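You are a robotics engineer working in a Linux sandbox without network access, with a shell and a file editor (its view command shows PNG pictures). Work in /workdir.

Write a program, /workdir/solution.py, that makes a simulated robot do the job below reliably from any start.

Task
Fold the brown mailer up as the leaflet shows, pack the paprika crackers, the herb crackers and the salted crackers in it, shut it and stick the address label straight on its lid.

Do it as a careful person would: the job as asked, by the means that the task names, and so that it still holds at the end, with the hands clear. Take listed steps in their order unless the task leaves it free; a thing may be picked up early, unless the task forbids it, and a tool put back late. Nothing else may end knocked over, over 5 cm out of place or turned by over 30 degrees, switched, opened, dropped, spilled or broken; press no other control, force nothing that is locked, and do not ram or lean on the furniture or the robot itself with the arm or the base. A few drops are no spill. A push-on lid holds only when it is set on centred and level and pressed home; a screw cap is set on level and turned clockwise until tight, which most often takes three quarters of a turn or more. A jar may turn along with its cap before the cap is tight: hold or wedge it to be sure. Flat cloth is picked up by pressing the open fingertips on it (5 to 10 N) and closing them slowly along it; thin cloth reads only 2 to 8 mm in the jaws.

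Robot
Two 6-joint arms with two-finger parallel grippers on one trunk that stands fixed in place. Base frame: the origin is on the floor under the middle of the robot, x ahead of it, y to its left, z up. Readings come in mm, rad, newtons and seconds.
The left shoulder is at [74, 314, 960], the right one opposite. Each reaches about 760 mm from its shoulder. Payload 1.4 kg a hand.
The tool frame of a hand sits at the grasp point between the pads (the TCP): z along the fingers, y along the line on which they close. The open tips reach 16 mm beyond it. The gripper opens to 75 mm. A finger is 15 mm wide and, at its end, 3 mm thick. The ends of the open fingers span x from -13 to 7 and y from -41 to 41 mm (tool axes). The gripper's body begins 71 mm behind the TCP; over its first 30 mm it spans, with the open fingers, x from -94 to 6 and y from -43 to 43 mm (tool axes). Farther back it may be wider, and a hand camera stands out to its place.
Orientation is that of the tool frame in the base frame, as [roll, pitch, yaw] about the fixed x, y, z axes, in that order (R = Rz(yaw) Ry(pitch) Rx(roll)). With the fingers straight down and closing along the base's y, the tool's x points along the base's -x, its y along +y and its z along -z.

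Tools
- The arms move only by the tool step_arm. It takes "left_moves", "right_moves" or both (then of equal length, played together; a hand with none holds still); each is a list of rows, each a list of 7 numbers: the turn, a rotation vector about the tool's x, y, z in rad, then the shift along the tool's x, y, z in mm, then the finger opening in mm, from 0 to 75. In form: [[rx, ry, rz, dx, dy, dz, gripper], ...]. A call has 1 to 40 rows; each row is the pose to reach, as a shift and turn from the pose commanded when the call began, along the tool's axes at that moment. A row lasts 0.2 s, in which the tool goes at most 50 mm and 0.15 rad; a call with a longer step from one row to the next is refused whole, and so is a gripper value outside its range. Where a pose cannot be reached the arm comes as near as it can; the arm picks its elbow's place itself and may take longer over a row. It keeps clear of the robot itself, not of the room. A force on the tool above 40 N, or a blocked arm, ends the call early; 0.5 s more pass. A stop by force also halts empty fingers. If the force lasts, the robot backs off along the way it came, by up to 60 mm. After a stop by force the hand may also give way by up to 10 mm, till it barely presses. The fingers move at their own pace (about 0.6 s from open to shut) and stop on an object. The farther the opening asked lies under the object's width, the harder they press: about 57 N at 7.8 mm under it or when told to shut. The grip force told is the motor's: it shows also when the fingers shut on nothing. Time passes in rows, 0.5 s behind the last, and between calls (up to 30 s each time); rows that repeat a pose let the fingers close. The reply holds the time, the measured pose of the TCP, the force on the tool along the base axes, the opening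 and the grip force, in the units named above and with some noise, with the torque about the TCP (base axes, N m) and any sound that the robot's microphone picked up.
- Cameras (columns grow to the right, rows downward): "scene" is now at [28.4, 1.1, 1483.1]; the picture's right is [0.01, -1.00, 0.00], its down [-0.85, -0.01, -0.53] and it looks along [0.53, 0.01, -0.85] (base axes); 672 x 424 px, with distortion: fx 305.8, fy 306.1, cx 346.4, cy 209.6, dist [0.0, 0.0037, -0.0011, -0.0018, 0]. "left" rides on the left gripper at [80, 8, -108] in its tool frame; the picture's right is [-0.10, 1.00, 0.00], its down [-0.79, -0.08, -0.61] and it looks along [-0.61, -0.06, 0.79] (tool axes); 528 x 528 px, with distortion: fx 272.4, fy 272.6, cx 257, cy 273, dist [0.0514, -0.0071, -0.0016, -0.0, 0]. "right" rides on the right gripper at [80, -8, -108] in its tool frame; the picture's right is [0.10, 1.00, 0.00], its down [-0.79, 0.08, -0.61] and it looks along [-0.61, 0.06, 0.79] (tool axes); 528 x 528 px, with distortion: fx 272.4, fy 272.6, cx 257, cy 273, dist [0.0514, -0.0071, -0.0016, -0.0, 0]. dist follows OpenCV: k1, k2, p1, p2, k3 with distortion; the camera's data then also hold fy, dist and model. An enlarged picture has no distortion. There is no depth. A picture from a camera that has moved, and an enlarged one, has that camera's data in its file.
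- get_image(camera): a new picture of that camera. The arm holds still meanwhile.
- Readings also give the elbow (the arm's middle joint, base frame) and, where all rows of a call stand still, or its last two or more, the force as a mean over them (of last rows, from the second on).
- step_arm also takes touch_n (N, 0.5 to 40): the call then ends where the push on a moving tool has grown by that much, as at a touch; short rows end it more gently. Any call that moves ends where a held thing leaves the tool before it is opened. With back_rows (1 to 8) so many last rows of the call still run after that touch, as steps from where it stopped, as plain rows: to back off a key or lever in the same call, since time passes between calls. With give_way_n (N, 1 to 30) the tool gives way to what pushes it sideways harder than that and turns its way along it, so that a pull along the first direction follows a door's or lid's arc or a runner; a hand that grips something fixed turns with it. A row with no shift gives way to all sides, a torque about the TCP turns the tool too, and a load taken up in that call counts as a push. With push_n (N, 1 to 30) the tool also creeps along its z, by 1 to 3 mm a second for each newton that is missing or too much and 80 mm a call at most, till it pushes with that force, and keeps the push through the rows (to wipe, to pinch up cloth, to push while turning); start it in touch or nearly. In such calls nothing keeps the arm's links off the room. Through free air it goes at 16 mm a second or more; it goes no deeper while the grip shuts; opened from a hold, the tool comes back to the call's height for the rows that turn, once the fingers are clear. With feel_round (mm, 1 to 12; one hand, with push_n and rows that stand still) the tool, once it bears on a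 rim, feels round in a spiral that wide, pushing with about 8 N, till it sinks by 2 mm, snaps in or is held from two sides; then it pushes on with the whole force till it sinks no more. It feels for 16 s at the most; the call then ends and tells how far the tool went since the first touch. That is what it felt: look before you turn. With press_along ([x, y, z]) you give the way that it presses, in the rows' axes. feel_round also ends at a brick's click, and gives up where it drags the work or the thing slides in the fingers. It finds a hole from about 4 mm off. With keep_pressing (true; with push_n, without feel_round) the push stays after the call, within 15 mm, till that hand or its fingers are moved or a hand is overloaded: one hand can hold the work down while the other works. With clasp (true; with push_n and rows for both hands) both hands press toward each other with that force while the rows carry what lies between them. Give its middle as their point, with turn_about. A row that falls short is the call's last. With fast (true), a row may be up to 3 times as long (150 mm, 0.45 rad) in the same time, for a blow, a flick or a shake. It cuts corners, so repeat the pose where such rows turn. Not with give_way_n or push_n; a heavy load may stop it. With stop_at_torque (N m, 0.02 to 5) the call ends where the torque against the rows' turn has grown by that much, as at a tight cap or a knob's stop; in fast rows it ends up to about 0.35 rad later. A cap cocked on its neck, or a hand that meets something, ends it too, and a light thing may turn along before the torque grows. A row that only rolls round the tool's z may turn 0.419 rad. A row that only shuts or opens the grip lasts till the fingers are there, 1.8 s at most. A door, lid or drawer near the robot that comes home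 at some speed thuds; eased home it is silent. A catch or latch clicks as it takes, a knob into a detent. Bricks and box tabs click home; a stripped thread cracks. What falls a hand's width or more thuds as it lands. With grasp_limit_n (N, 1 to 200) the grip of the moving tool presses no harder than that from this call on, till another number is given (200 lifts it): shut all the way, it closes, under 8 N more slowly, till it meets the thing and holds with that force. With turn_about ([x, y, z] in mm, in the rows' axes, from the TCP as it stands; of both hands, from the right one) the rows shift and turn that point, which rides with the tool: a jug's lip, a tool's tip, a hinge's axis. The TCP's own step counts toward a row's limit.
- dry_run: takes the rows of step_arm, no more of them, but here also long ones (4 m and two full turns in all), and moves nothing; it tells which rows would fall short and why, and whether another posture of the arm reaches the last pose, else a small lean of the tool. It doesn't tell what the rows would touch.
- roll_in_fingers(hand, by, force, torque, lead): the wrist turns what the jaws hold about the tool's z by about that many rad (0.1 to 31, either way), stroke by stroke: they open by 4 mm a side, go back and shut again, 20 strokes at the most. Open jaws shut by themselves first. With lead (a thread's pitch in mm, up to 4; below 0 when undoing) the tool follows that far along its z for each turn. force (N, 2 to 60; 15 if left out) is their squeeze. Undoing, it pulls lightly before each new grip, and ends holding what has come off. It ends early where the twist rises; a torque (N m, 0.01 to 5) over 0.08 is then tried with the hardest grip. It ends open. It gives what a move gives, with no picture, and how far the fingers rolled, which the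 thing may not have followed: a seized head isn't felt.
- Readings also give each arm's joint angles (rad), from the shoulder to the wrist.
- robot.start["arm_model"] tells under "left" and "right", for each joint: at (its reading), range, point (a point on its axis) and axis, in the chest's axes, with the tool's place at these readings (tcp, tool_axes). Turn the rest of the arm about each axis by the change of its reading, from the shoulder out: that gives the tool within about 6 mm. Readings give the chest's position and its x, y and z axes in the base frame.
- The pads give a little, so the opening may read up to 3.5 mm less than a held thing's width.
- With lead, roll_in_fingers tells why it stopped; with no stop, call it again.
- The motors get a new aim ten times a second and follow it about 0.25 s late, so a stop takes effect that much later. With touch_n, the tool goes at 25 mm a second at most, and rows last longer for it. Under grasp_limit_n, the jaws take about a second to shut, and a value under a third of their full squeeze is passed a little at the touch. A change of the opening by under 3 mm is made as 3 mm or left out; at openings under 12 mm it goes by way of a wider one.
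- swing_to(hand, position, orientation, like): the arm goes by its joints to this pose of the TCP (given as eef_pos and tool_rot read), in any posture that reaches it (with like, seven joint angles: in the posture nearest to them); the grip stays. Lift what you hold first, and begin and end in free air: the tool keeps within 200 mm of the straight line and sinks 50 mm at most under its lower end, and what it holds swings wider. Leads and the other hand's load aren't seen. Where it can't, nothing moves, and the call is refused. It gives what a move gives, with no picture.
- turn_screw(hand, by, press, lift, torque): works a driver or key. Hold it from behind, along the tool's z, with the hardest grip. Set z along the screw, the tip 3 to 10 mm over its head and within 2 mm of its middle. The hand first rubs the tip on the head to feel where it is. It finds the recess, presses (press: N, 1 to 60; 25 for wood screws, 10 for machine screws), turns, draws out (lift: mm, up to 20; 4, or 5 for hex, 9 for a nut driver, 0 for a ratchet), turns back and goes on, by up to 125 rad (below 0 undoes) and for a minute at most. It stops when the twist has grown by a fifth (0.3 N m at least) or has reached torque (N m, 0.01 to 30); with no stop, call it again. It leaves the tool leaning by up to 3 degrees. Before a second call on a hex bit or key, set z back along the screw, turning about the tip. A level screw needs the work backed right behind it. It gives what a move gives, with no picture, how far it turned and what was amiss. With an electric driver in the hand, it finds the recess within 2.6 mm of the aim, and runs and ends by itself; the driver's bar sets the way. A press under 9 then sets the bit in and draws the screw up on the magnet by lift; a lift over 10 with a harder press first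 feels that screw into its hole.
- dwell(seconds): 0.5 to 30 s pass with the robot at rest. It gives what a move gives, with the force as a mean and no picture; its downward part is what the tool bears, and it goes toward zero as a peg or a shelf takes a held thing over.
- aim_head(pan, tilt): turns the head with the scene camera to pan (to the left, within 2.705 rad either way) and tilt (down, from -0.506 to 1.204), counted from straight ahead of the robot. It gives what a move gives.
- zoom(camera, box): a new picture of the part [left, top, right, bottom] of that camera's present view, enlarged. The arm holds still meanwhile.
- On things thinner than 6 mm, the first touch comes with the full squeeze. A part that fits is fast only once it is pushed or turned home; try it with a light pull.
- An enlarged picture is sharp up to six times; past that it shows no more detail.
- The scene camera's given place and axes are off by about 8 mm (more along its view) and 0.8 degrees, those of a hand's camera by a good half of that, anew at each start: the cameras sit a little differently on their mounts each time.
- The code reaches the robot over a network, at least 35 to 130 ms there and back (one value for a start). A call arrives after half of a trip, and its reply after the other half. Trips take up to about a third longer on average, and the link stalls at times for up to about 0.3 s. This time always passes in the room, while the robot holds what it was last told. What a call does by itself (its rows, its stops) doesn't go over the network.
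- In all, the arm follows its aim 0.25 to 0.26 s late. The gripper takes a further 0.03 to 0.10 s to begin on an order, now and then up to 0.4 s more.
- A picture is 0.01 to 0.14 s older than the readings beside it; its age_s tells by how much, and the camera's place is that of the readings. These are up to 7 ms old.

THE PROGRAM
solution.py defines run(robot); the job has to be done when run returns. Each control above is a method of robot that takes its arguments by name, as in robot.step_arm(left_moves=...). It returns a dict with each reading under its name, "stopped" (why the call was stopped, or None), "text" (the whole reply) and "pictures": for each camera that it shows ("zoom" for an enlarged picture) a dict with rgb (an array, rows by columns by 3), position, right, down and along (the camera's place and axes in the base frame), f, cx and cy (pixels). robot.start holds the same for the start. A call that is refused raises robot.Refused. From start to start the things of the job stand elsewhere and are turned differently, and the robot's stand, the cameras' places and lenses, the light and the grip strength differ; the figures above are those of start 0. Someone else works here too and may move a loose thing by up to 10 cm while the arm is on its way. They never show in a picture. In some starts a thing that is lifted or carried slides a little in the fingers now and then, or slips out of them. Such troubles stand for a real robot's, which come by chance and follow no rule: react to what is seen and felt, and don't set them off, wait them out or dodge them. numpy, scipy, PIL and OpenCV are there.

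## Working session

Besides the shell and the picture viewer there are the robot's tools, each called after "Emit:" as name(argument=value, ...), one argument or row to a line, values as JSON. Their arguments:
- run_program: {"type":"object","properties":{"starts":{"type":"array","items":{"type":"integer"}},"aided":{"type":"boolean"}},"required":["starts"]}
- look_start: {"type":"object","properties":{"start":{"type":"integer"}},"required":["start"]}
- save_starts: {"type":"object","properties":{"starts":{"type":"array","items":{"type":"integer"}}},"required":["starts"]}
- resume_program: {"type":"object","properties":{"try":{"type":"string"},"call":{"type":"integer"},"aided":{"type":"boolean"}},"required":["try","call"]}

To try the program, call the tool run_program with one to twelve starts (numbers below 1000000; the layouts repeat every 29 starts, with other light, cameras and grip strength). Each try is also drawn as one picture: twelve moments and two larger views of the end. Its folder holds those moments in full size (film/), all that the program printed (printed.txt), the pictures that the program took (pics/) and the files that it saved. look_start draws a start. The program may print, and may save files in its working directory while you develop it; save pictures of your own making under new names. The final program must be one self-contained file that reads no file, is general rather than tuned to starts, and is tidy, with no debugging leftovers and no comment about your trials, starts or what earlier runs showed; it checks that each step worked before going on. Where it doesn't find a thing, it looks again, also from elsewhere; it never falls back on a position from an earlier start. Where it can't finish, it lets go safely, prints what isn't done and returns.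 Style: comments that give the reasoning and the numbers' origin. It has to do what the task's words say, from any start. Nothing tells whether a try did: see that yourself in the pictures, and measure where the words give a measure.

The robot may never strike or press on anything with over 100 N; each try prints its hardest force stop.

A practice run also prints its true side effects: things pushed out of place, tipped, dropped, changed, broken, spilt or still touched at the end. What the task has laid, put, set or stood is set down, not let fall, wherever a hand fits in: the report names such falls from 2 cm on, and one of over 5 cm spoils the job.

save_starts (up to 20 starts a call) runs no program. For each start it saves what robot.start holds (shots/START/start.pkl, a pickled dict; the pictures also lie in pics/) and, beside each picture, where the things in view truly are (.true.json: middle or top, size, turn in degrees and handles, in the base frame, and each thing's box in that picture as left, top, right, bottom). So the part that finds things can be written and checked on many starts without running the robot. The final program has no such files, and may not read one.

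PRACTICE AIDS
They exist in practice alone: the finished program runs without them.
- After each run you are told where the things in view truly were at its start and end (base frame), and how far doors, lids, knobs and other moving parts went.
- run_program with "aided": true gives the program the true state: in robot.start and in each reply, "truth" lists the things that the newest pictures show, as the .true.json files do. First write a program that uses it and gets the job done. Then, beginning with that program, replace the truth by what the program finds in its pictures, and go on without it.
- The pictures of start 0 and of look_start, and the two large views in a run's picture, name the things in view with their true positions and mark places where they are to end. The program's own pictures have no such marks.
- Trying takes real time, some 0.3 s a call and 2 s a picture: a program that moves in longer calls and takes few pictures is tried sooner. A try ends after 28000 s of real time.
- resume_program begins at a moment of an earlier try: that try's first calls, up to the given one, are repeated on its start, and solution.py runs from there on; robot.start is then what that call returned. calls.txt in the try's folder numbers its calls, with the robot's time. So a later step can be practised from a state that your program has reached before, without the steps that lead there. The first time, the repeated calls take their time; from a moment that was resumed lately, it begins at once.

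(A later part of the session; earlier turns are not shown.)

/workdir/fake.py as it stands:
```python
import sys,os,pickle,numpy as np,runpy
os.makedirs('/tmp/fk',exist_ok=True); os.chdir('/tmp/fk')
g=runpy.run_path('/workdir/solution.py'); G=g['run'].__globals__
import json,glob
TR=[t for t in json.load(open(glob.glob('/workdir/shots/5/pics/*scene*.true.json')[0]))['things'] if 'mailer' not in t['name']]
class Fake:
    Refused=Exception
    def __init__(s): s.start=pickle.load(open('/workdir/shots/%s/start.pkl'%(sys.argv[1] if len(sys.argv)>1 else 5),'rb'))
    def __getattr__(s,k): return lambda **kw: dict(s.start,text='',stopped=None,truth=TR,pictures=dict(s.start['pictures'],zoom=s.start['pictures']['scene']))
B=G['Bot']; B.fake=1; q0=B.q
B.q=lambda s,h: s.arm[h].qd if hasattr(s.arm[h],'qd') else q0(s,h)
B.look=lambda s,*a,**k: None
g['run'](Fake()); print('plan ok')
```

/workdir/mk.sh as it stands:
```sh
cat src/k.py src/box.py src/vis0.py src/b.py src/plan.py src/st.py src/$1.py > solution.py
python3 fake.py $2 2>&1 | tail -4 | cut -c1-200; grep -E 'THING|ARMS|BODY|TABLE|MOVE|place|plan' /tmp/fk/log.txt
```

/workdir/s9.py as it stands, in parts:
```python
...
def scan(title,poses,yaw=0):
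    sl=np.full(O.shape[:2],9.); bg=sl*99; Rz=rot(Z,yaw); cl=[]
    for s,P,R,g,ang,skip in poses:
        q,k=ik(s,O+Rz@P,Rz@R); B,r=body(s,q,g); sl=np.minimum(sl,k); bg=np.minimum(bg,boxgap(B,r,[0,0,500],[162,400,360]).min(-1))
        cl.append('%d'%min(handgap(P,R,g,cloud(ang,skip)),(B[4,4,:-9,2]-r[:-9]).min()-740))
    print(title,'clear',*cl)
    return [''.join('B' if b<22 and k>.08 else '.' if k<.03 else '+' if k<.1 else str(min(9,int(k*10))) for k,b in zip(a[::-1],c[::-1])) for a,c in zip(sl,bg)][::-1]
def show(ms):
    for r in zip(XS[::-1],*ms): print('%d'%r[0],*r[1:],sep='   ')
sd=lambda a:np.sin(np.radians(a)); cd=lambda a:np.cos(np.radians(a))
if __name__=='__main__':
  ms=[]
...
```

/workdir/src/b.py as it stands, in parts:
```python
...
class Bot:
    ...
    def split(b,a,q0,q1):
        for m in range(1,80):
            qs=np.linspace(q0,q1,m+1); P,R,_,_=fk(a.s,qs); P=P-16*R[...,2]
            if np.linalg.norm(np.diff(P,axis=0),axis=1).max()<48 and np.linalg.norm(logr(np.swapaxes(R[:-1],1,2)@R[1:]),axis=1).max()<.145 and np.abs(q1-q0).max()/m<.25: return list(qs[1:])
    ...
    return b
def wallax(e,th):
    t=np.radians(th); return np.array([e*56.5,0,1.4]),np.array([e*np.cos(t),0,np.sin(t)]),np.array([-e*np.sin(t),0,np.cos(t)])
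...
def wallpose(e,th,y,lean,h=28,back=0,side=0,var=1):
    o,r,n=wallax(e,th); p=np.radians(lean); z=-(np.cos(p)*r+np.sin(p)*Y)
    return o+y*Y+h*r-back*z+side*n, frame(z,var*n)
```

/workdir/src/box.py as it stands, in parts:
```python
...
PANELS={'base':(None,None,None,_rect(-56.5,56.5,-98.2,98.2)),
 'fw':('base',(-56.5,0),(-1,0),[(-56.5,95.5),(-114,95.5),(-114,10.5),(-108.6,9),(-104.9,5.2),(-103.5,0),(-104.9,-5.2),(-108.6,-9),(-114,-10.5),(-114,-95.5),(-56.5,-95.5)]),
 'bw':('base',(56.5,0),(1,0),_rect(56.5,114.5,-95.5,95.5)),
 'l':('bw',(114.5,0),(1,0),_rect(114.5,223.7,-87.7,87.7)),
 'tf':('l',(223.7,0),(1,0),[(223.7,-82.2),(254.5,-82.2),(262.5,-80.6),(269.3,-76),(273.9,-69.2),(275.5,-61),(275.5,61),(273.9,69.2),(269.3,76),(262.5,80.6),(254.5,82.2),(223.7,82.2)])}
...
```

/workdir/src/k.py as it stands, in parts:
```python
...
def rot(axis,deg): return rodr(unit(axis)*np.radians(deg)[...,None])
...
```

View /workdir/pics/a.png

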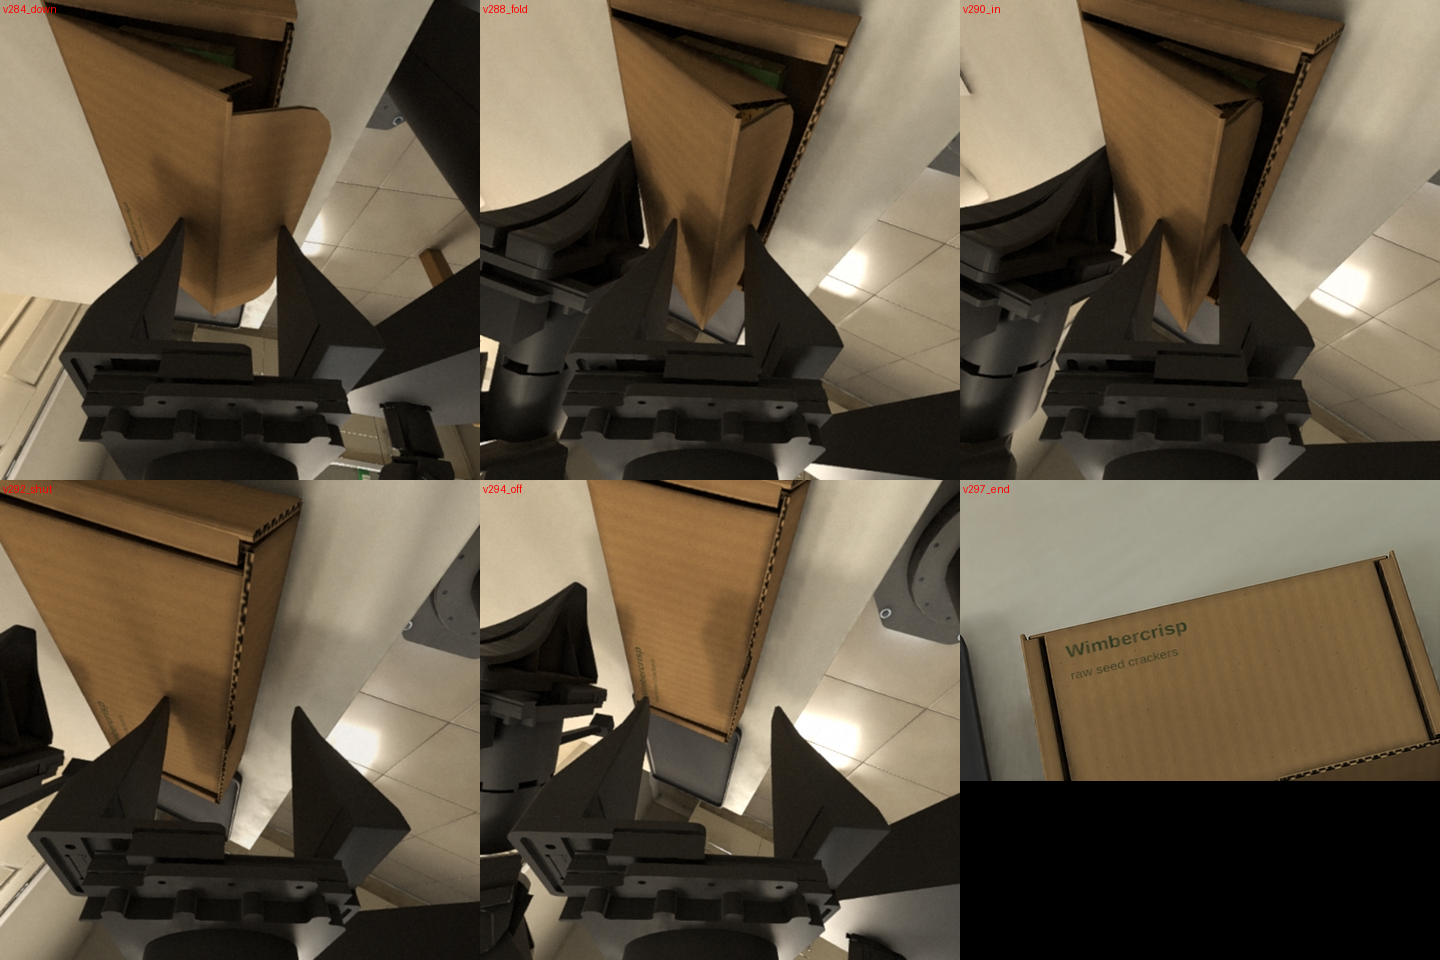

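```bash
cd /workdir && for i in 1 2 3 4 5 6 7; do echo "== e$i"; cut -c1-190 src/e$i.py | head -24; done 2>/dev/null | head -150; ls; for r in 040 041; do cut -c1-170 runs/${r}_start5/log.txt | head -14; done
```

```text
== e1
def run(robot):
    b=Bot(robot)
    t=time.time()
    r=b.go(right=[([400,-150,900],DOWN)],left=[([350,400,900],DOWN)])
    print(time.time()-t); print(r['text']); print(r.keys(), r['pictures'].keys())
    # right gripper seen from the side by the scene camera
    b.go(right=[([400,-100,900],rot([0,0,1],90)@DOWN)])
    robot.zoom(camera='scene',box=[300,90,500,290])
    b.go(right=[([400,-0,1000],rot([0,0,1],90)@rot([0,1,0],-90)@DOWN)])
    robot.zoom(camera='scene',box=[300,50,560,290])
    robot.get_image(camera='right')
    R=frame([0,1,0],y=np.array([-0.5,0,0.85]))
    b.go(right=[([400,-0,1000],R)])
    robot.zoom(camera='scene',box=[320,50,560,290])
    robot.zoom(camera='scene',box=[320,130,420,220])
    R=frame([0,1,0],y=np.array([0.85,0,0.5]))
    b.go(right=[([400,-0,1000],R,0)])
    robot.zoom(camera='scene',box=[320,50,560,290])
    robot.zoom(camera='scene',box=[320,130,420,220])
    robot.get_image(camera='right')
    b.go(right=[([400,-200,900],DOWN,0)])
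    b.go(right=[([400,-250,790],DOWN,0)])
    t=time.time()
    r=b.go(right=[([400,-250,730],DOWN,0)],v=5,touch_n=5)
== e2
def run(robot):
    b=Bot(robot)
    m=[t for t in robot.start['truth'] if t['name']=='brown mailer'][0]
    C=np.array(m['centre'])
    rng=np.random.default_rng(int(abs(C[0]+C[1])))
    ch={h:Chain(robot.start['arm_model'][h],np.array(robot.start['chest position'])) for h in ('left','right')}
    park={'left':np.array([250,520,980.]),'right':np.array([250,-520,980.])}
    b.go(left=[(park['left'],DOWN,75)],right=[(park['right'],DOWN,75)])
    log=[]
    r=robot.zoom(camera='scene',box=[150,60,540,330]); log.append(('scene',r))
    for h,sg in (('left',1),('right',-1)):
        n=0
        while n<16:
            P=C+[rng.uniform(-110,80),sg*rng.uniform(-60,130),rng.uniform(60,200)]
            R=rot([0,0,1],-sg*rng.uniform(-30,90))@rot([0,1,0],rng.uniform(-45,25))@rot([1,0,0],rng.uniform(-25,25))@DOWN
            cam=P+R@[80,0,-108]; al=R@[-0.61,0,0.79]
            # the picture's upper half must show the blank
            d=R@unit([-0.25,0,0.97]); hit=cam+d*(743-cam[2])/d[2]
            if np.linalg.norm(hit-C-[30,0,0])>90: continue
            q=np.array(b.last[h+'_joint angles'])[ch[h].idx]; ok=True
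            for p,r,g in b.path(h,[(P,R)]):
                q,e=ch[h].ik(p,r,q,margin=0.08); ok&=e<1e-3
                if not ok: break
            if not ok: continue
== e3
def run(robot):
    b=bot5(robot)
    RL=rot([1,0,0],-12)@rot([0,1,0],-18)@DOWN
    H=np.array([10,72,3.])
    b.swing('left',H+[0,0,90],RL)
    b.go(left=[(H+[0,0,12],RL,0)])
    b.go(left=[(H,RL,0),(H,RL,0,[0,0,-10]),(H,RL,0,[-3,0,-20])],v=6)
    first=True
    for tilt,g,f in ((12,20,9),):
        R=rot([1,0,0],15)@rot([0,1,0],-tilt)@rot([0,0,1],90)@DOWN
        y=R[:,1]*np.sign(R[0,1])      # from the lower finger to the upper one
        o=y*g/2+[0,0,3*np.sin(np.radians(tilt))]
        Y=-65
        if first: b.swing('right',np.array([-125,Y,50])+o,R); first=False
        b.go(right=[(np.array([-122,Y,60])+o,R,g),(np.array([-122,Y,10])+o,R,g)])
        b.go(right=[(np.array([-122,Y,0])+o,R,g),(np.array([-122,Y,0])+o,R,g,[0,0,-3]),(np.array([-114,Y,0])+o,R,g,[0,0,-3]),(np.array([-112,Y,0])+o,R,g,[f,0,-3])],v=4)
        b.look('push%d'%tilt,cam='right')
        for a in (4,8,14,25,45):
            c,s=np.cos(np.radians(a)),np.sin(np.radians(a))
            b.go(right=[(np.array([-56.5-55.5*c,Y,57.5*s])+o,R,g,[f*c,0,0])],v=2+a/10)
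            b.look('up%d'%a,cam='right')
== e4
def run(robot):
    b=bot5(robot); rng=np.random.default_rng(0); rec=[]
    RL=rot([0,1,0],-20)@rot([1,0,0],-30)@rot([0,0,1],-45)@DOWN
    RR=rot([0,1,0],-5)@rot([1,0,0],10)@DOWN
    b.swing('left',[10,130,90],RL); b.swing('right',[-20,-100,90],RR)
    b.go(left=[([10,130,15],RL,0)],right=[([-20,-100,15],RR,0)])
    b.go(left=[([10,130,3],RL,0,[0,0,-8])],right=[([-20,-100,3],RR,0,[0,0,-8])],v=6)
    for k in range(20):
        f=rng.uniform(4,22); F=np.array([rng.uniform(-.3,.3)*f,rng.uniform(-.3,.3)*f,-f])
        r=b.go(left=[([10,130,3],RL,0,F)]*3,right=[([-20,-100,3],RR,0,F*[1,-1,1])]*3)
        rec.append({h:(b.qc[h],b.q(h),r[h+'_ft_force'],r[h+'_moment'],F) for h in ('left','right')})
== e5
def run(robot):
    log(robot.start['text'])
    log([k for k in robot.start])
    r=robot.step_arm(right_moves=[[0,0,0,0,0,-2,30],[0,0,0,0,0,-4,30]])
    log(r['text']); log([k for k in r])
    for sgn in (1,-1):
        r=robot.dry_run(right_moves=[[0,0,0,0,sgn*5*k,-4,30] for k in range(1,8)])
        log(r['text']); log(r.keys())
    r=robot.step_arm(right_moves=[[0,0,0,0,-5*k,0,30] for k in range(1,4)])
    log(r['text'])
    r=robot.step_arm(right_moves=[[0,0,0,0,5*k,0,30] for k in range(1,8)])
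    log(r['text'])
== e6
def run(robot):
    b=bot5(robot); b.resume('024_start5',90)
    def wall(a,r,y,n=0):
        c,s=np.cos(np.radians(a)),np.sin(np.radians(a))
        return np.array([-56.5-r*c+n*s,y,1.4+r*s+n*c])
    RL=rot([1,0,0],-12)@rot([0,1,0],-18)@DOWN
    H=np.array([25,130,3.]); b.sync('left')
    b.go(left=[([20,72,30],)]); b.swing('left',H+[0,0,60],RL)
    R=lambda t: rot([0,1,0],-t)@rot([1,0,0],12)@DOWN
    b.swing('right',wall(13,35,-106,80),R(15))
    b.go(right=[(wall(13,35,-106,25),R(15),60)],v=15)
    b.go(right=[(wall(13,35,-100,25),R(15),0)]*4,v=15)
    for a in (20,30,45,60,72):
        b.go(right=[(wall(a,35,-100,25),R(28-a),0)]*2,v=5,w=0.06)
        b.look('at',cam='right')
    b.go(right=[(None,None,60)]*4)
    b.go(right=[(wall(65,35,-100,22)+[0,-20,70],R(0),60)])
    b.look('free',cam='right')
== e7
import re
def run(robot):
    b=bot5(robot); b.M=(np.array([0,0,740.]),np.eye(3)); out=[]; rng=np.random.default_rng(0)
    b.off={h:np.zeros(6) for h in b.off}
    def rand(h,lo,hi,tilt):
        while True:
            R=rot([*rng.normal(size=2),0],rng.uniform(0,tilt))@rot([0,0,1],rng.uniform(-150,150))@DOWN
            try: return b.solve(h,rng.uniform(lo,hi),R,b.qd[h])
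            except RuntimeError: pass
    def probe(h,q1,g):
        q0=b.qc[h]; lo,hi=0,1; P,R,_,_=b.ch[h].fk(q0); why=''
        for it in range(2):
            ts=np.linspace(0,1,41)[1:] if it==0 else np.r_[np.linspace(0,lo,31)[1:],np.linspace(lo,hi,11)[1:]]
            rows=[]
            for t in ts:
                p1,r1,_,_=b.ch[h].fk(q0+(q1-q0)*t); rows.append([*map(float,logr(R.T@r1)),*map(float,R.T@(p1-P)),g])
            t=robot.dry_run(**{h+'_moves':rows})['text']
            m=re.search(r'\(row (\d+): ([^;]*);',t)
            if not m: break
            k=int(m[1])-1; lo,hi,why=(ts[k-1] if k else 0),ts[k],m[2]
            if it==0: break
        out.append(dict(h=h,q0=q0,q1=q1,lo=lo,hi=hi,why=why,g=g,qo=b.q('left' if h=='right' else 'right'),go=dict(b.grip)))
    b.swing('left',[350,450,200],DOWN); b.swing('right',[330,-250,80],DOWN)
    b.go(left=[(None,None,0)]*3,right=[(None,None,0)]*3)
cal1.py
cal2.py
calout.pkl
fake.py
id1.py
id2.py
id3.py
kin.py
lg.sh
mk.sh
mont.py
ov.py
pics
pr.py
rect.py
runs
s1.py
s10.py
s2.py
s3.py
s4.py
s5.py
s6.py
s7.py
s8.py
s9.py
sh.sh
shots
solution.py
src
start0
4 touch t=10 l err [ 1.7 -2.5 -1.1] [-0.4 -0.5 -0. ] F [ 3 -2  2] M [-1 -3 -1] g 0.0
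4 touch t=10 r err [ 4.3 -1.8  0.4] [-0.2 -1.   0.2] F [1 1 2] M [ 7 -9  0] g 0.0
        box [0 0 1] yaw 0 tilt 0
5 push t=12 l err [ 3.   1.2 -1.2] [ 0.3 -0.9  0.1] F [ 3 -1  1] M [ 0 -4  1] g 0.0
5 push t=12 r err [ 1.3 -0.4 -0.4] [-0.1 -0.3  0.2] F [2 1 1] M [-2 -4  0] g 0.0
        box [6 2 2] yaw -1 tilt 0
7 rebase [ 377. -118.  740.] -1.0
11 hold t=25 l err [-3.5  2.5 -2.2] [ 0.8  0.5 -0.2] F [ 0  2 17] M [ -3 -22   5] g 59.5
        box [2 0 1] yaw -1 tilt 0
12 press t=27 r err [4.1 0.3 3.4] [ 0.1 -0.9 -0.1] F [-4 -2 -1] M [2 4 8] g 75.0
        box [3 0 1] yaw 0 tilt 0
13 lift t=31 r err [30.   5.5 18. ] [ 1.2 -6.8 -0.6] F [0 0 0] M [-1 -5 -1] g 74.6
        box [10 -3  1] yaw 3 tilt 0 fw=2 lbe=1 low=1
14 crease t=34 r err [14.  -2.3  2.6] [-0.7 -3.  -0.4] F [-2  0  0] M [ 2 -3 -4] g 74.6
        box [0 0 2] yaw -1 tilt 0
11 hold t=26 l err [-3.7  2.9 -2.4] [0.8 0.5 0.1] F [-1  1 18] M [ -5 -11   7] g 49.7
        box [13  4  1] yaw 1 tilt 0
12 press t=28 l err [-6.9  2.9 -3.4] [ 1.1  1.1 -0.1] F [ 3  1 18] M [ -3 -23   5] g 49.7
12 press t=28 r err [14.3  5.5  9.7] [ 1.1 -3.1  0.2] F [-6 -1  0] M [-1 14  9] g 75.0
        box [13  4  1] yaw 1 tilt 0
13 lift t=30 r err [14.6  5.3  7.6] [ 0.9 -3.3  0.1] F [-6  0 -4] M [ 2 -8  5] g 75.0 ARMS 11@4/6
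        box [14  4  1] yaw 1 tilt 0 fw=12
14 lift t=32 r err [11.7  1.8  4.6] [ 0.1 -2.7  0. ] F [-3  0 -4] M [-2 -9  8] g 75.0
        box [15  3  2] yaw 2 tilt 0 fw=22
15 lift t=34 l err [-4.3  1.8 -2.4] [0.7 0.6 0. ] F [ 2  0 17] M [-7 -2 19] g 49.7
15 lift t=34 r err [-7.3 -0.8 -4.3] [-0.6  0.9  0.5] F [-4  1 -4] M [-2 -8  3] g 75.0
        box [15  3  1] yaw 2 tilt 0 fw=30
16 crease t=37 r err [-50.   -6.2 -21.3] [-0.7 10.6  0.5] F [-9  0  3] M [ 7 17  5] g 75.0
```

```bash
cd /workdir && cat src/e21.py; cat > s11.py <<'E'
exec(open('s9.py').read().split('if __name__')[0])
s=open('src/b.py').read(); exec(s[s.index('def wallax'):])
XS=np.arange(330,471,20.); YS=np.arange(-120,121,40.); O=np.array([[(x,y,740) for y in YS] for x in XS])
def pitched(PR,p):
    o=wallax(1,0)[0]; R=rot(Y,p); return o+R@(PR[0]-o),R@PR[1]
for yaw in (0,20,35):
  ms=[]
  for var in (1,-1):
    for lean in (25,35,45):
      ps=[(-1,*pitched(wallpose(-1,th,-40,-lean,h=30,var=var),p),3,dict(bw=66,fw=th),('fw',) if p==0 else tuple(k for k in PANELS if k!='base')) for p,th in ((40,0),(20,40),(0,85),(0,115),(0,138))]
      ms.append(scan(f'yaw{yaw} var{var} lean{lean}',ps,yaw))
  show(ms)
E
python3 s11.py
```

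```text
def run(robot):
    b=bot5(robot); b.resume('060_start5',115)
    b.go(left=[at(F=[0,0,0])]); move(b,'right'); carry(b,'left',(378,-15,0)); observe(b)
    lift_flap(b,'right'); b.go(left=[holdpose('left',85)]); carry(b,'left',(350,-62,-5)); let_go(b,'left'); move(b,'left'); observe(b)
    take_lid(b,'right'); observe(b); twist_over(b,'left'); seat(b,'left')
    anchor(b,'left'); let_go(b,'right',80,60); move(b,'right'); carry(b,'left',(370,0,0)); bear(b,'left'); observe(b)
    roll2(b,'right'); seat(b,'right'); move(b,'right'); observe(b); log(b.ang)
yaw0 var1 lean25 clear 65 52 1 1 1
yaw0 var1 lean35 clear 65 53 1 1 0
yaw0 var1 lean45 clear 60 39 1 1 -10
yaw0 var-1 lean25 clear 61 44 21 17 -16
yaw0 var-1 lean35 clear 59 41 19 16 -14
yaw0 var-1 lean45 clear 58 39 13 13 -5
470   .......   .......   ...+...   .......   .......   .......
450   .......   .......   ...++..   .......   .......   .......
430   .......   ...++..   ...+11+   .......   .......   ..+....
410   .......   ....1++   ...+211   .......   .......   +2211+.
390   ....++.   ....1++   ....111   .......   ..+++..   34321..
370   .......   ....+..   ....1+1   .......   +2211..   4421+..
350   .......   .......   .......   ..+BB+.   BBBB+..   BBBB...
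330   .......   .......   .......   .BBBB+.   BBBB+..   BBB+...
yaw20 var1 lean25 clear 65 52 1 1 1
yaw20 var1 lean35 clear 65 53 1 1 0
yaw20 var1 lean45 clear 60 39 1 1 -9
yaw20 var-1 lean25 clear 61 44 21 17 -16
yaw20 var-1 lean35 clear 59 41 19 16 -14
yaw20 var-1 lean45 clear 58 39 13 13 -5
470   .......   .......   .......   .......   .......   .......
450   .......   .......   .......   .......   .......   .......
430   .......   .......   .......   .......   .......   .......
410   .......   .......   .......   .......   .......   .......
390   .......   .......   .......   .......   .......   .......
370   .......   .......   .......   .......   .......   .......
350   .......   .......   .......   .......   .......   .......
330   .......   ...+++.   +111+++   .......   .......   .......
yaw35 var1 lean25 clear 65 52 1 1 1
yaw35 var1 lean35 clear 65 53 1 1 0
yaw35 var1 lean45 clear 60 39 1 1 -8
yaw35 var-1 lean25 clear 61 44 21 17 -16
yaw35 var-1 lean35 clear 59 41 19 16 -14
yaw35 var-1 lean45 clear 58 39 13 13 -5
470   .......   .......   .......   .......   .......   .......
450   .......   .......   .......   .......   .......   .......
430   .......   .......   .......   .......   .......   .......
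410   .......   .......   .......   .......   .......   .......
390   .......   .......   .......   .......   .......   .......
370   .......   .......   .......   .......   .......   .......
350   .......   .......   .......   .......   .......   .......
330   .......   .......   .......   .......   .......   .......
```

```bash
cd /workdir; ls; wc -l src/*.py | tail -70; cat mk.sh; cat src/k.py src/box.py
```

```text
cal1.py
cal2.py
calout.pkl
fake.py
id1.py
id2.py
id3.py
kin.py
lg.sh
mk.sh
mont.py
ov.py
pics
pr.py
rect.py
runs
s1.py
s10.py
s11.py
s2.py
s3.py
s4.py
s5.py
s6.py
s7.py
s8.py
s9.py
sh.sh
shots
solution.py
src
start0
  133 src/b.py
   37 src/box.py
   29 src/e1.py
    8 src/e10.py
   11 src/e11.py
   15 src/e12.py
    9 src/e13.py
    3 src/e14.py
    3 src/e15.py
    9 src/e16.py
   21 src/e17.py
   11 src/e18.py
    9 src/e19.py
   29 src/e2.py
   28 src/e20.py
    7 src/e21.py
   29 src/e22.py
    3 src/e23.py
    8 src/e24.py
   11 src/e25.py
   20 src/e26.py
   14 src/e27.py
    6 src/e28.py
   21 src/e3.py
   11 src/e4.py
   12 src/e5.py
   18 src/e6.py
   36 src/e7.py
    5 src/e8.py
   13 src/e9.py
   17 src/geo.py
   55 src/k.py
   51 src/lib0.py
   29 src/lib1.py
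  113 src/lib2.py
   56 src/plan.py
  275 src/st.py
  123 src/st_old.py
   31 src/vis0.py
 1319 total
cat src/k.py src/box.py src/vis0.py src/b.py src/plan.py src/st.py src/$1.py > solution.py
python3 fake.py $2 2>&1 | tail -4 | cut -c1-200; grep -E 'THING|ARMS|BODY|TABLE|MOVE|place|plan' /tmp/fk/log.txt
import numpy as np
import cv2
from scipy.spatial.transform import Rotation
from scipy.sparse.csgraph import dijkstra
np.set_printoptions(precision=1,suppress=True,linewidth=170)
X,Y,Z=np.eye(3)
SIDE={'left':1,'right':-1}
def unit(v):
    v=np.asarray(v,float); return v/np.linalg.norm(v,axis=-1,keepdims=True)
def rodr(v):
    v=np.asarray(v,float); return Rotation.from_rotvec(v.reshape(-1,3)).as_matrix().reshape(v.shape[:-1]+(3,3))
def logr(R):
    return Rotation.from_matrix(R.reshape(-1,3,3)).as_rotvec().reshape(R.shape[:-1])
def rot(axis,deg): return rodr(unit(axis)*np.radians(deg)[...,None])
def mv(R,v): return (R@np.asarray(v,float)[...,None])[...,0]
def frame(z,y):
    z,y=np.broadcast_arrays(unit(z),y); x=unit(np.cross(y,z)); return np.stack([x,np.cross(z,x),z],-1)
DOWN=np.diag([-1.,1,-1]); AHEAD=np.array([[0,0,1.],[0,1,0],[-1,0,0]])
UPPER,FORE,WRIST,HAND=264.,np.array([245.,0,60]),74.,np.array([44,0,166.3+16])
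LOW=np.array([-2.5,-1.54,-1.535,-1.536,-1.536,-2.06]); HIGH=np.array([2.5,2.06,1.48,1.536,1.536,2.06])
def fk(s,q):
    """q: yaw, shoulder, elbow, wrist pitch, wrist yaw, roll; returns finger tip, R, joint points, joint axes"""
    q=np.asarray(q,float); R0=rodr(Z*q[...,:1]); p0=np.array([60,300.*s,960])+0*R0[...,0]; p1=p0+20*R0[...,0]
    R1=R0@rodr(Y*q[...,1:2]); p2=p1+UPPER*R1[...,2]
    R2=R1@rodr(Y*q[...,2:3]); p3=p2+R2@FORE
    R3=R2@rodr(Y*q[...,3:4]); p4=p3+WRIST*R3[...,0]
    R=R3@rodr(Z*q[...,4:5])@rodr(X*q[...,5:6])@AHEAD
    return p4+R@HAND,R,np.stack([p0,p1,p2,p3,p4,p4],-2),np.stack([R0[...,2],R0[...,1],R0[...,1],R0[...,1],R3[...,2],R[...,2]],-2)
def ik(s,P,R):
    W=P-R@HAND-[60,300.*s,960]; R=np.broadcast_to(R,W.shape+(3,)); yaw=np.arctan2(W[...,1],W[...,0])
    L=rodr(-Z*yaw[...,None])@R; z=L[...,2]
    pitch=(np.arctan2(-z[...,2],z[...,0])+1.8)%(2*np.pi)-1.8; wy=np.arcsin(np.clip(z[...,1],-1,1))
    T=rodr(-Z*wy[...,None])@rodr(-Y*pitch[...,None])@L; roll=np.arctan2(T[...,2,1],T[...,1,1])
    u=np.hypot(W[...,0],W[...,1])-20-WRIST*np.cos(pitch); v=W[...,2]+WRIST*np.sin(pitch)
    d=np.hypot(u,v); f=np.linalg.norm(FORE); c=(d*d-UPPER**2-f*f)/(2*UPPER*f); bend=np.arccos(np.clip(c,-1,1))
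    sh=np.arctan2(u,v)-np.arctan2(f*np.sin(bend),UPPER+f*np.cos(bend)); el=bend-np.arctan2(FORE[0],FORE[2])
    q=np.stack([yaw,sh,el,pitch-sh-el,wy,roll],-1)
    return q,np.minimum(np.minimum(q-LOW,HIGH-q).min(-1),np.minimum(bend-.3,(.98-c)*5))
def to_robot(s,q): return np.array([-s*q[0],q[1],0,q[2]+np.pi/2,q[3],np.pi/2+s*q[4],-s*q[5]])
def from_robot(s,a): return np.array([-s*a[0],a[1],a[3]-np.pi/2,a[4],s*(a[5]-np.pi/2),-s*a[6]])
def _line(a,b,n): return list(np.linspace(a,b,n))
# x, y beyond the pad's face, z from the tip, radius
FINGER=np.array(_line((7,0,16,0),(7,0,-55,0),6)+[(-6,0,16,0),(-25,0,-8,0),(-47,0,-30,0),(-68,0,-48,0),(-94,0,-57,0)]
  +[(7,3,16,0),(-6,3,16,0),(7,4.5,1,0),(-15,4.5,4,0),(7,6.5,-14,0),(-30,6.5,-14,0),(7,15,-35,0),(-52,15,-35,0)]+_line((7,25,-55,0),(-94,25,-57,0),5))-[0,0,16,0]
PALM=np.array([(x,y,-79,9) for x in (-86,-65,-44,-23,-2) for y in (-37,-12,12,37)]+[(-44,0,z,30) for z in (-110,-135,-160,-185)]
  +[(x,0,-120,8) for x in (0,20,40,60)]+[(80,0,-112,14)],float)-[0,0,16,0]
def body(s,q,g):
    P,R,pts,axs=fk(s,q)
    f=FINGER+[0,g/2,0,0]; t=np.vstack([f,f*[1,-1,1,1],PALM]); w=pts[...,4,:]; up=axs[...,4,:]; j=pts[...,3,:]; e=pts[...,2,:]
    arm=np.stack([w+up*k for k in (47,70)]+[j+(w-j)*k for k in (0,.5)]+[j+(e-j)*k for k in (.12,.3,.5,.7,1)],-2)
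    C=np.concatenate([P[...,None,:]+t[:,:3]@np.swapaxes(R,-1,-2),arm],-2)
    return C,np.r_[t[:,3],33,33,34,34,[40]*5]
def boxgap(C,r,c,half):
    d=np.abs(C-c)-half
    return np.linalg.norm(np.maximum(d,0),axis=-1)+np.minimum(d.max(-1),0)-r
def _rect(x0,x1,y0,y1): return [(x0,y0),(x1,y0),(x1,y1),(x0,y1)]
PANELS={'base':(None,None,None,_rect(-56.5,56.5,-98.2,98.2)),
 'fw':('base',(-56.5,0),(-1,0),[(-56.5,95.5),(-114,95.5),(-114,10.5),(-108.6,9),(-104.9,5.2),(-103.5,0),(-104.9,-5.2),(-108.6,-9),(-114,-10.5),(-114,-95.5),(-56.5,-95.5)]),
 'bw':('base',(56.5,0),(1,0),_rect(56.5,114.5,-95.5,95.5)),
 'l':('bw',(114.5,0),(1,0),_rect(114.5,223.7,-87.7,87.7)),
 'tf':('l',(223.7,0),(1,0),[(223.7,-82.2),(254.5,-82.2),(262.5,-80.6),(269.3,-76),(273.9,-69.2),(275.5,-61),(275.5,61),(273.9,69.2),(269.3,76),(262.5,80.6),(254.5,82.2),(223.7,82.2)])}
for _n,_s in (('l',1),('r',-1)):
    _m=lambda pts,e=1:[(e*x,_s*y) for x,y in pts][::e*_s]
    for _w,_e in (('f',-1),('b',1)):
        PANELS[_n+_w+'e']=(_w+'w',(0,_s*94.8),(0,_s),_m([(59.3,94.8),(112,94.8),(110.3,123.4),(96.3,147.7),(62.8,147.7),(59.3,144.5)],_e))
    PANELS[_n+'ow']=('base',(0,_s*98.2),(0,_s),_m(_rect(-58,58,98.2,156.3)))
    PANELS[_n+'wt']=(_n+'ow',(0,_s*156.3),(0,_s),_m(_rect(-54,54,156.3,163)))
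    PANELS[_n+'iw']=(_n+'wt',(0,_s*163),(0,_s),_m([(-53.5,163),(53.5,163),(50.8,219.6),(40.5,219.6),(38.5,222.5),(20,222.5),(18,219.6),(-18,219.6),(-20,222.5),(-38.5,222.5),(-40.5,219.6),(-50.8,219.6)]))
    PANELS[_n+'lw']=('l',(0,_s*86),(0,_s),_m([(117,86),(217.2,86),(200.3,136.1),(163.5,136.1),(147.8,126.4),(131.3,113.3),(123.5,105),(117,96)]))
def fold(ang):
    """panel -> (R, t) taking flat mid-plane points (x, y, 0) to the mailer frame"""
    T={'base':(np.eye(3),1.4*Z)}
    for k,(par,h,d,_) in PANELS.items():
        if par:
            R0,t0=T[par]; h=np.array([*h,0.]); R=rot([d[1],-d[0],0],ang.get(k,0.)); T[k]=(R0@R,t0+R0@(h-R@h))
    return T
def _cloud(poly,step=7):
    poly=np.array(poly); P=[np.linspace(a,b,int(np.linalg.norm(b-a)/step)+1,endpoint=False) for a,b in zip(poly,np.roll(poly,-1,0))]
    lo,hi=poly.min(0),poly.max(0); c=poly.astype(np.float32)
    P.append(np.array([(x,y) for x in np.arange(lo[0]+7,hi[0]-3,14) for y in np.arange(lo[1]+7,hi[1]-3,14) if cv2.pointPolygonTest(c,(x,y),False)>0]).reshape(-1,2))
    P=np.vstack(P); return np.c_[P,0*P[:,0]]
CLOUD={k:_cloud(v[3]) for k,v in PANELS.items()}
def cloud(ang,skip=()):
    return np.vstack([CLOUD[k]@R.T+t for k,(R,t) in fold(ang).items() if k not in skip])
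def handgap(P,R,g,pts):
    """distance (roughly) from points to the hand whose finger tips' middle is at P"""
    L=((pts-P[...,None,:])@R).astype(np.float32); x,y,z=L[...,0],np.abs(L[...,1]),L[...,2]; t=y-g/2; mx=lambda *a: np.max(np.broadcast_arrays(*a),0)
    low=mx(-t,z,-46-z,x-7,(-x-6)*.746+z*.665,(t-3)*.98+z*.2)
    high=mx(-t,z+46,-87-z,x-7,-x-95,(-x-47)*.5+(z+46)*.867,t-25,(t-13)*.9+(z+46)*.43)
    rail=mx(x-7,-x-95,y-46,z+87,-104-z); motor=mx(np.hypot(x+44,y)-30,z+104,-215-z)
    cam=mx(np.abs(x-80)-15,y-22,np.abs(z+124)-16); stem=mx(x-70,-x-15,y-9,np.abs(z+136)-8)
    return np.min([low,high,rail,motor,cam,stem],0).min(-1)
```

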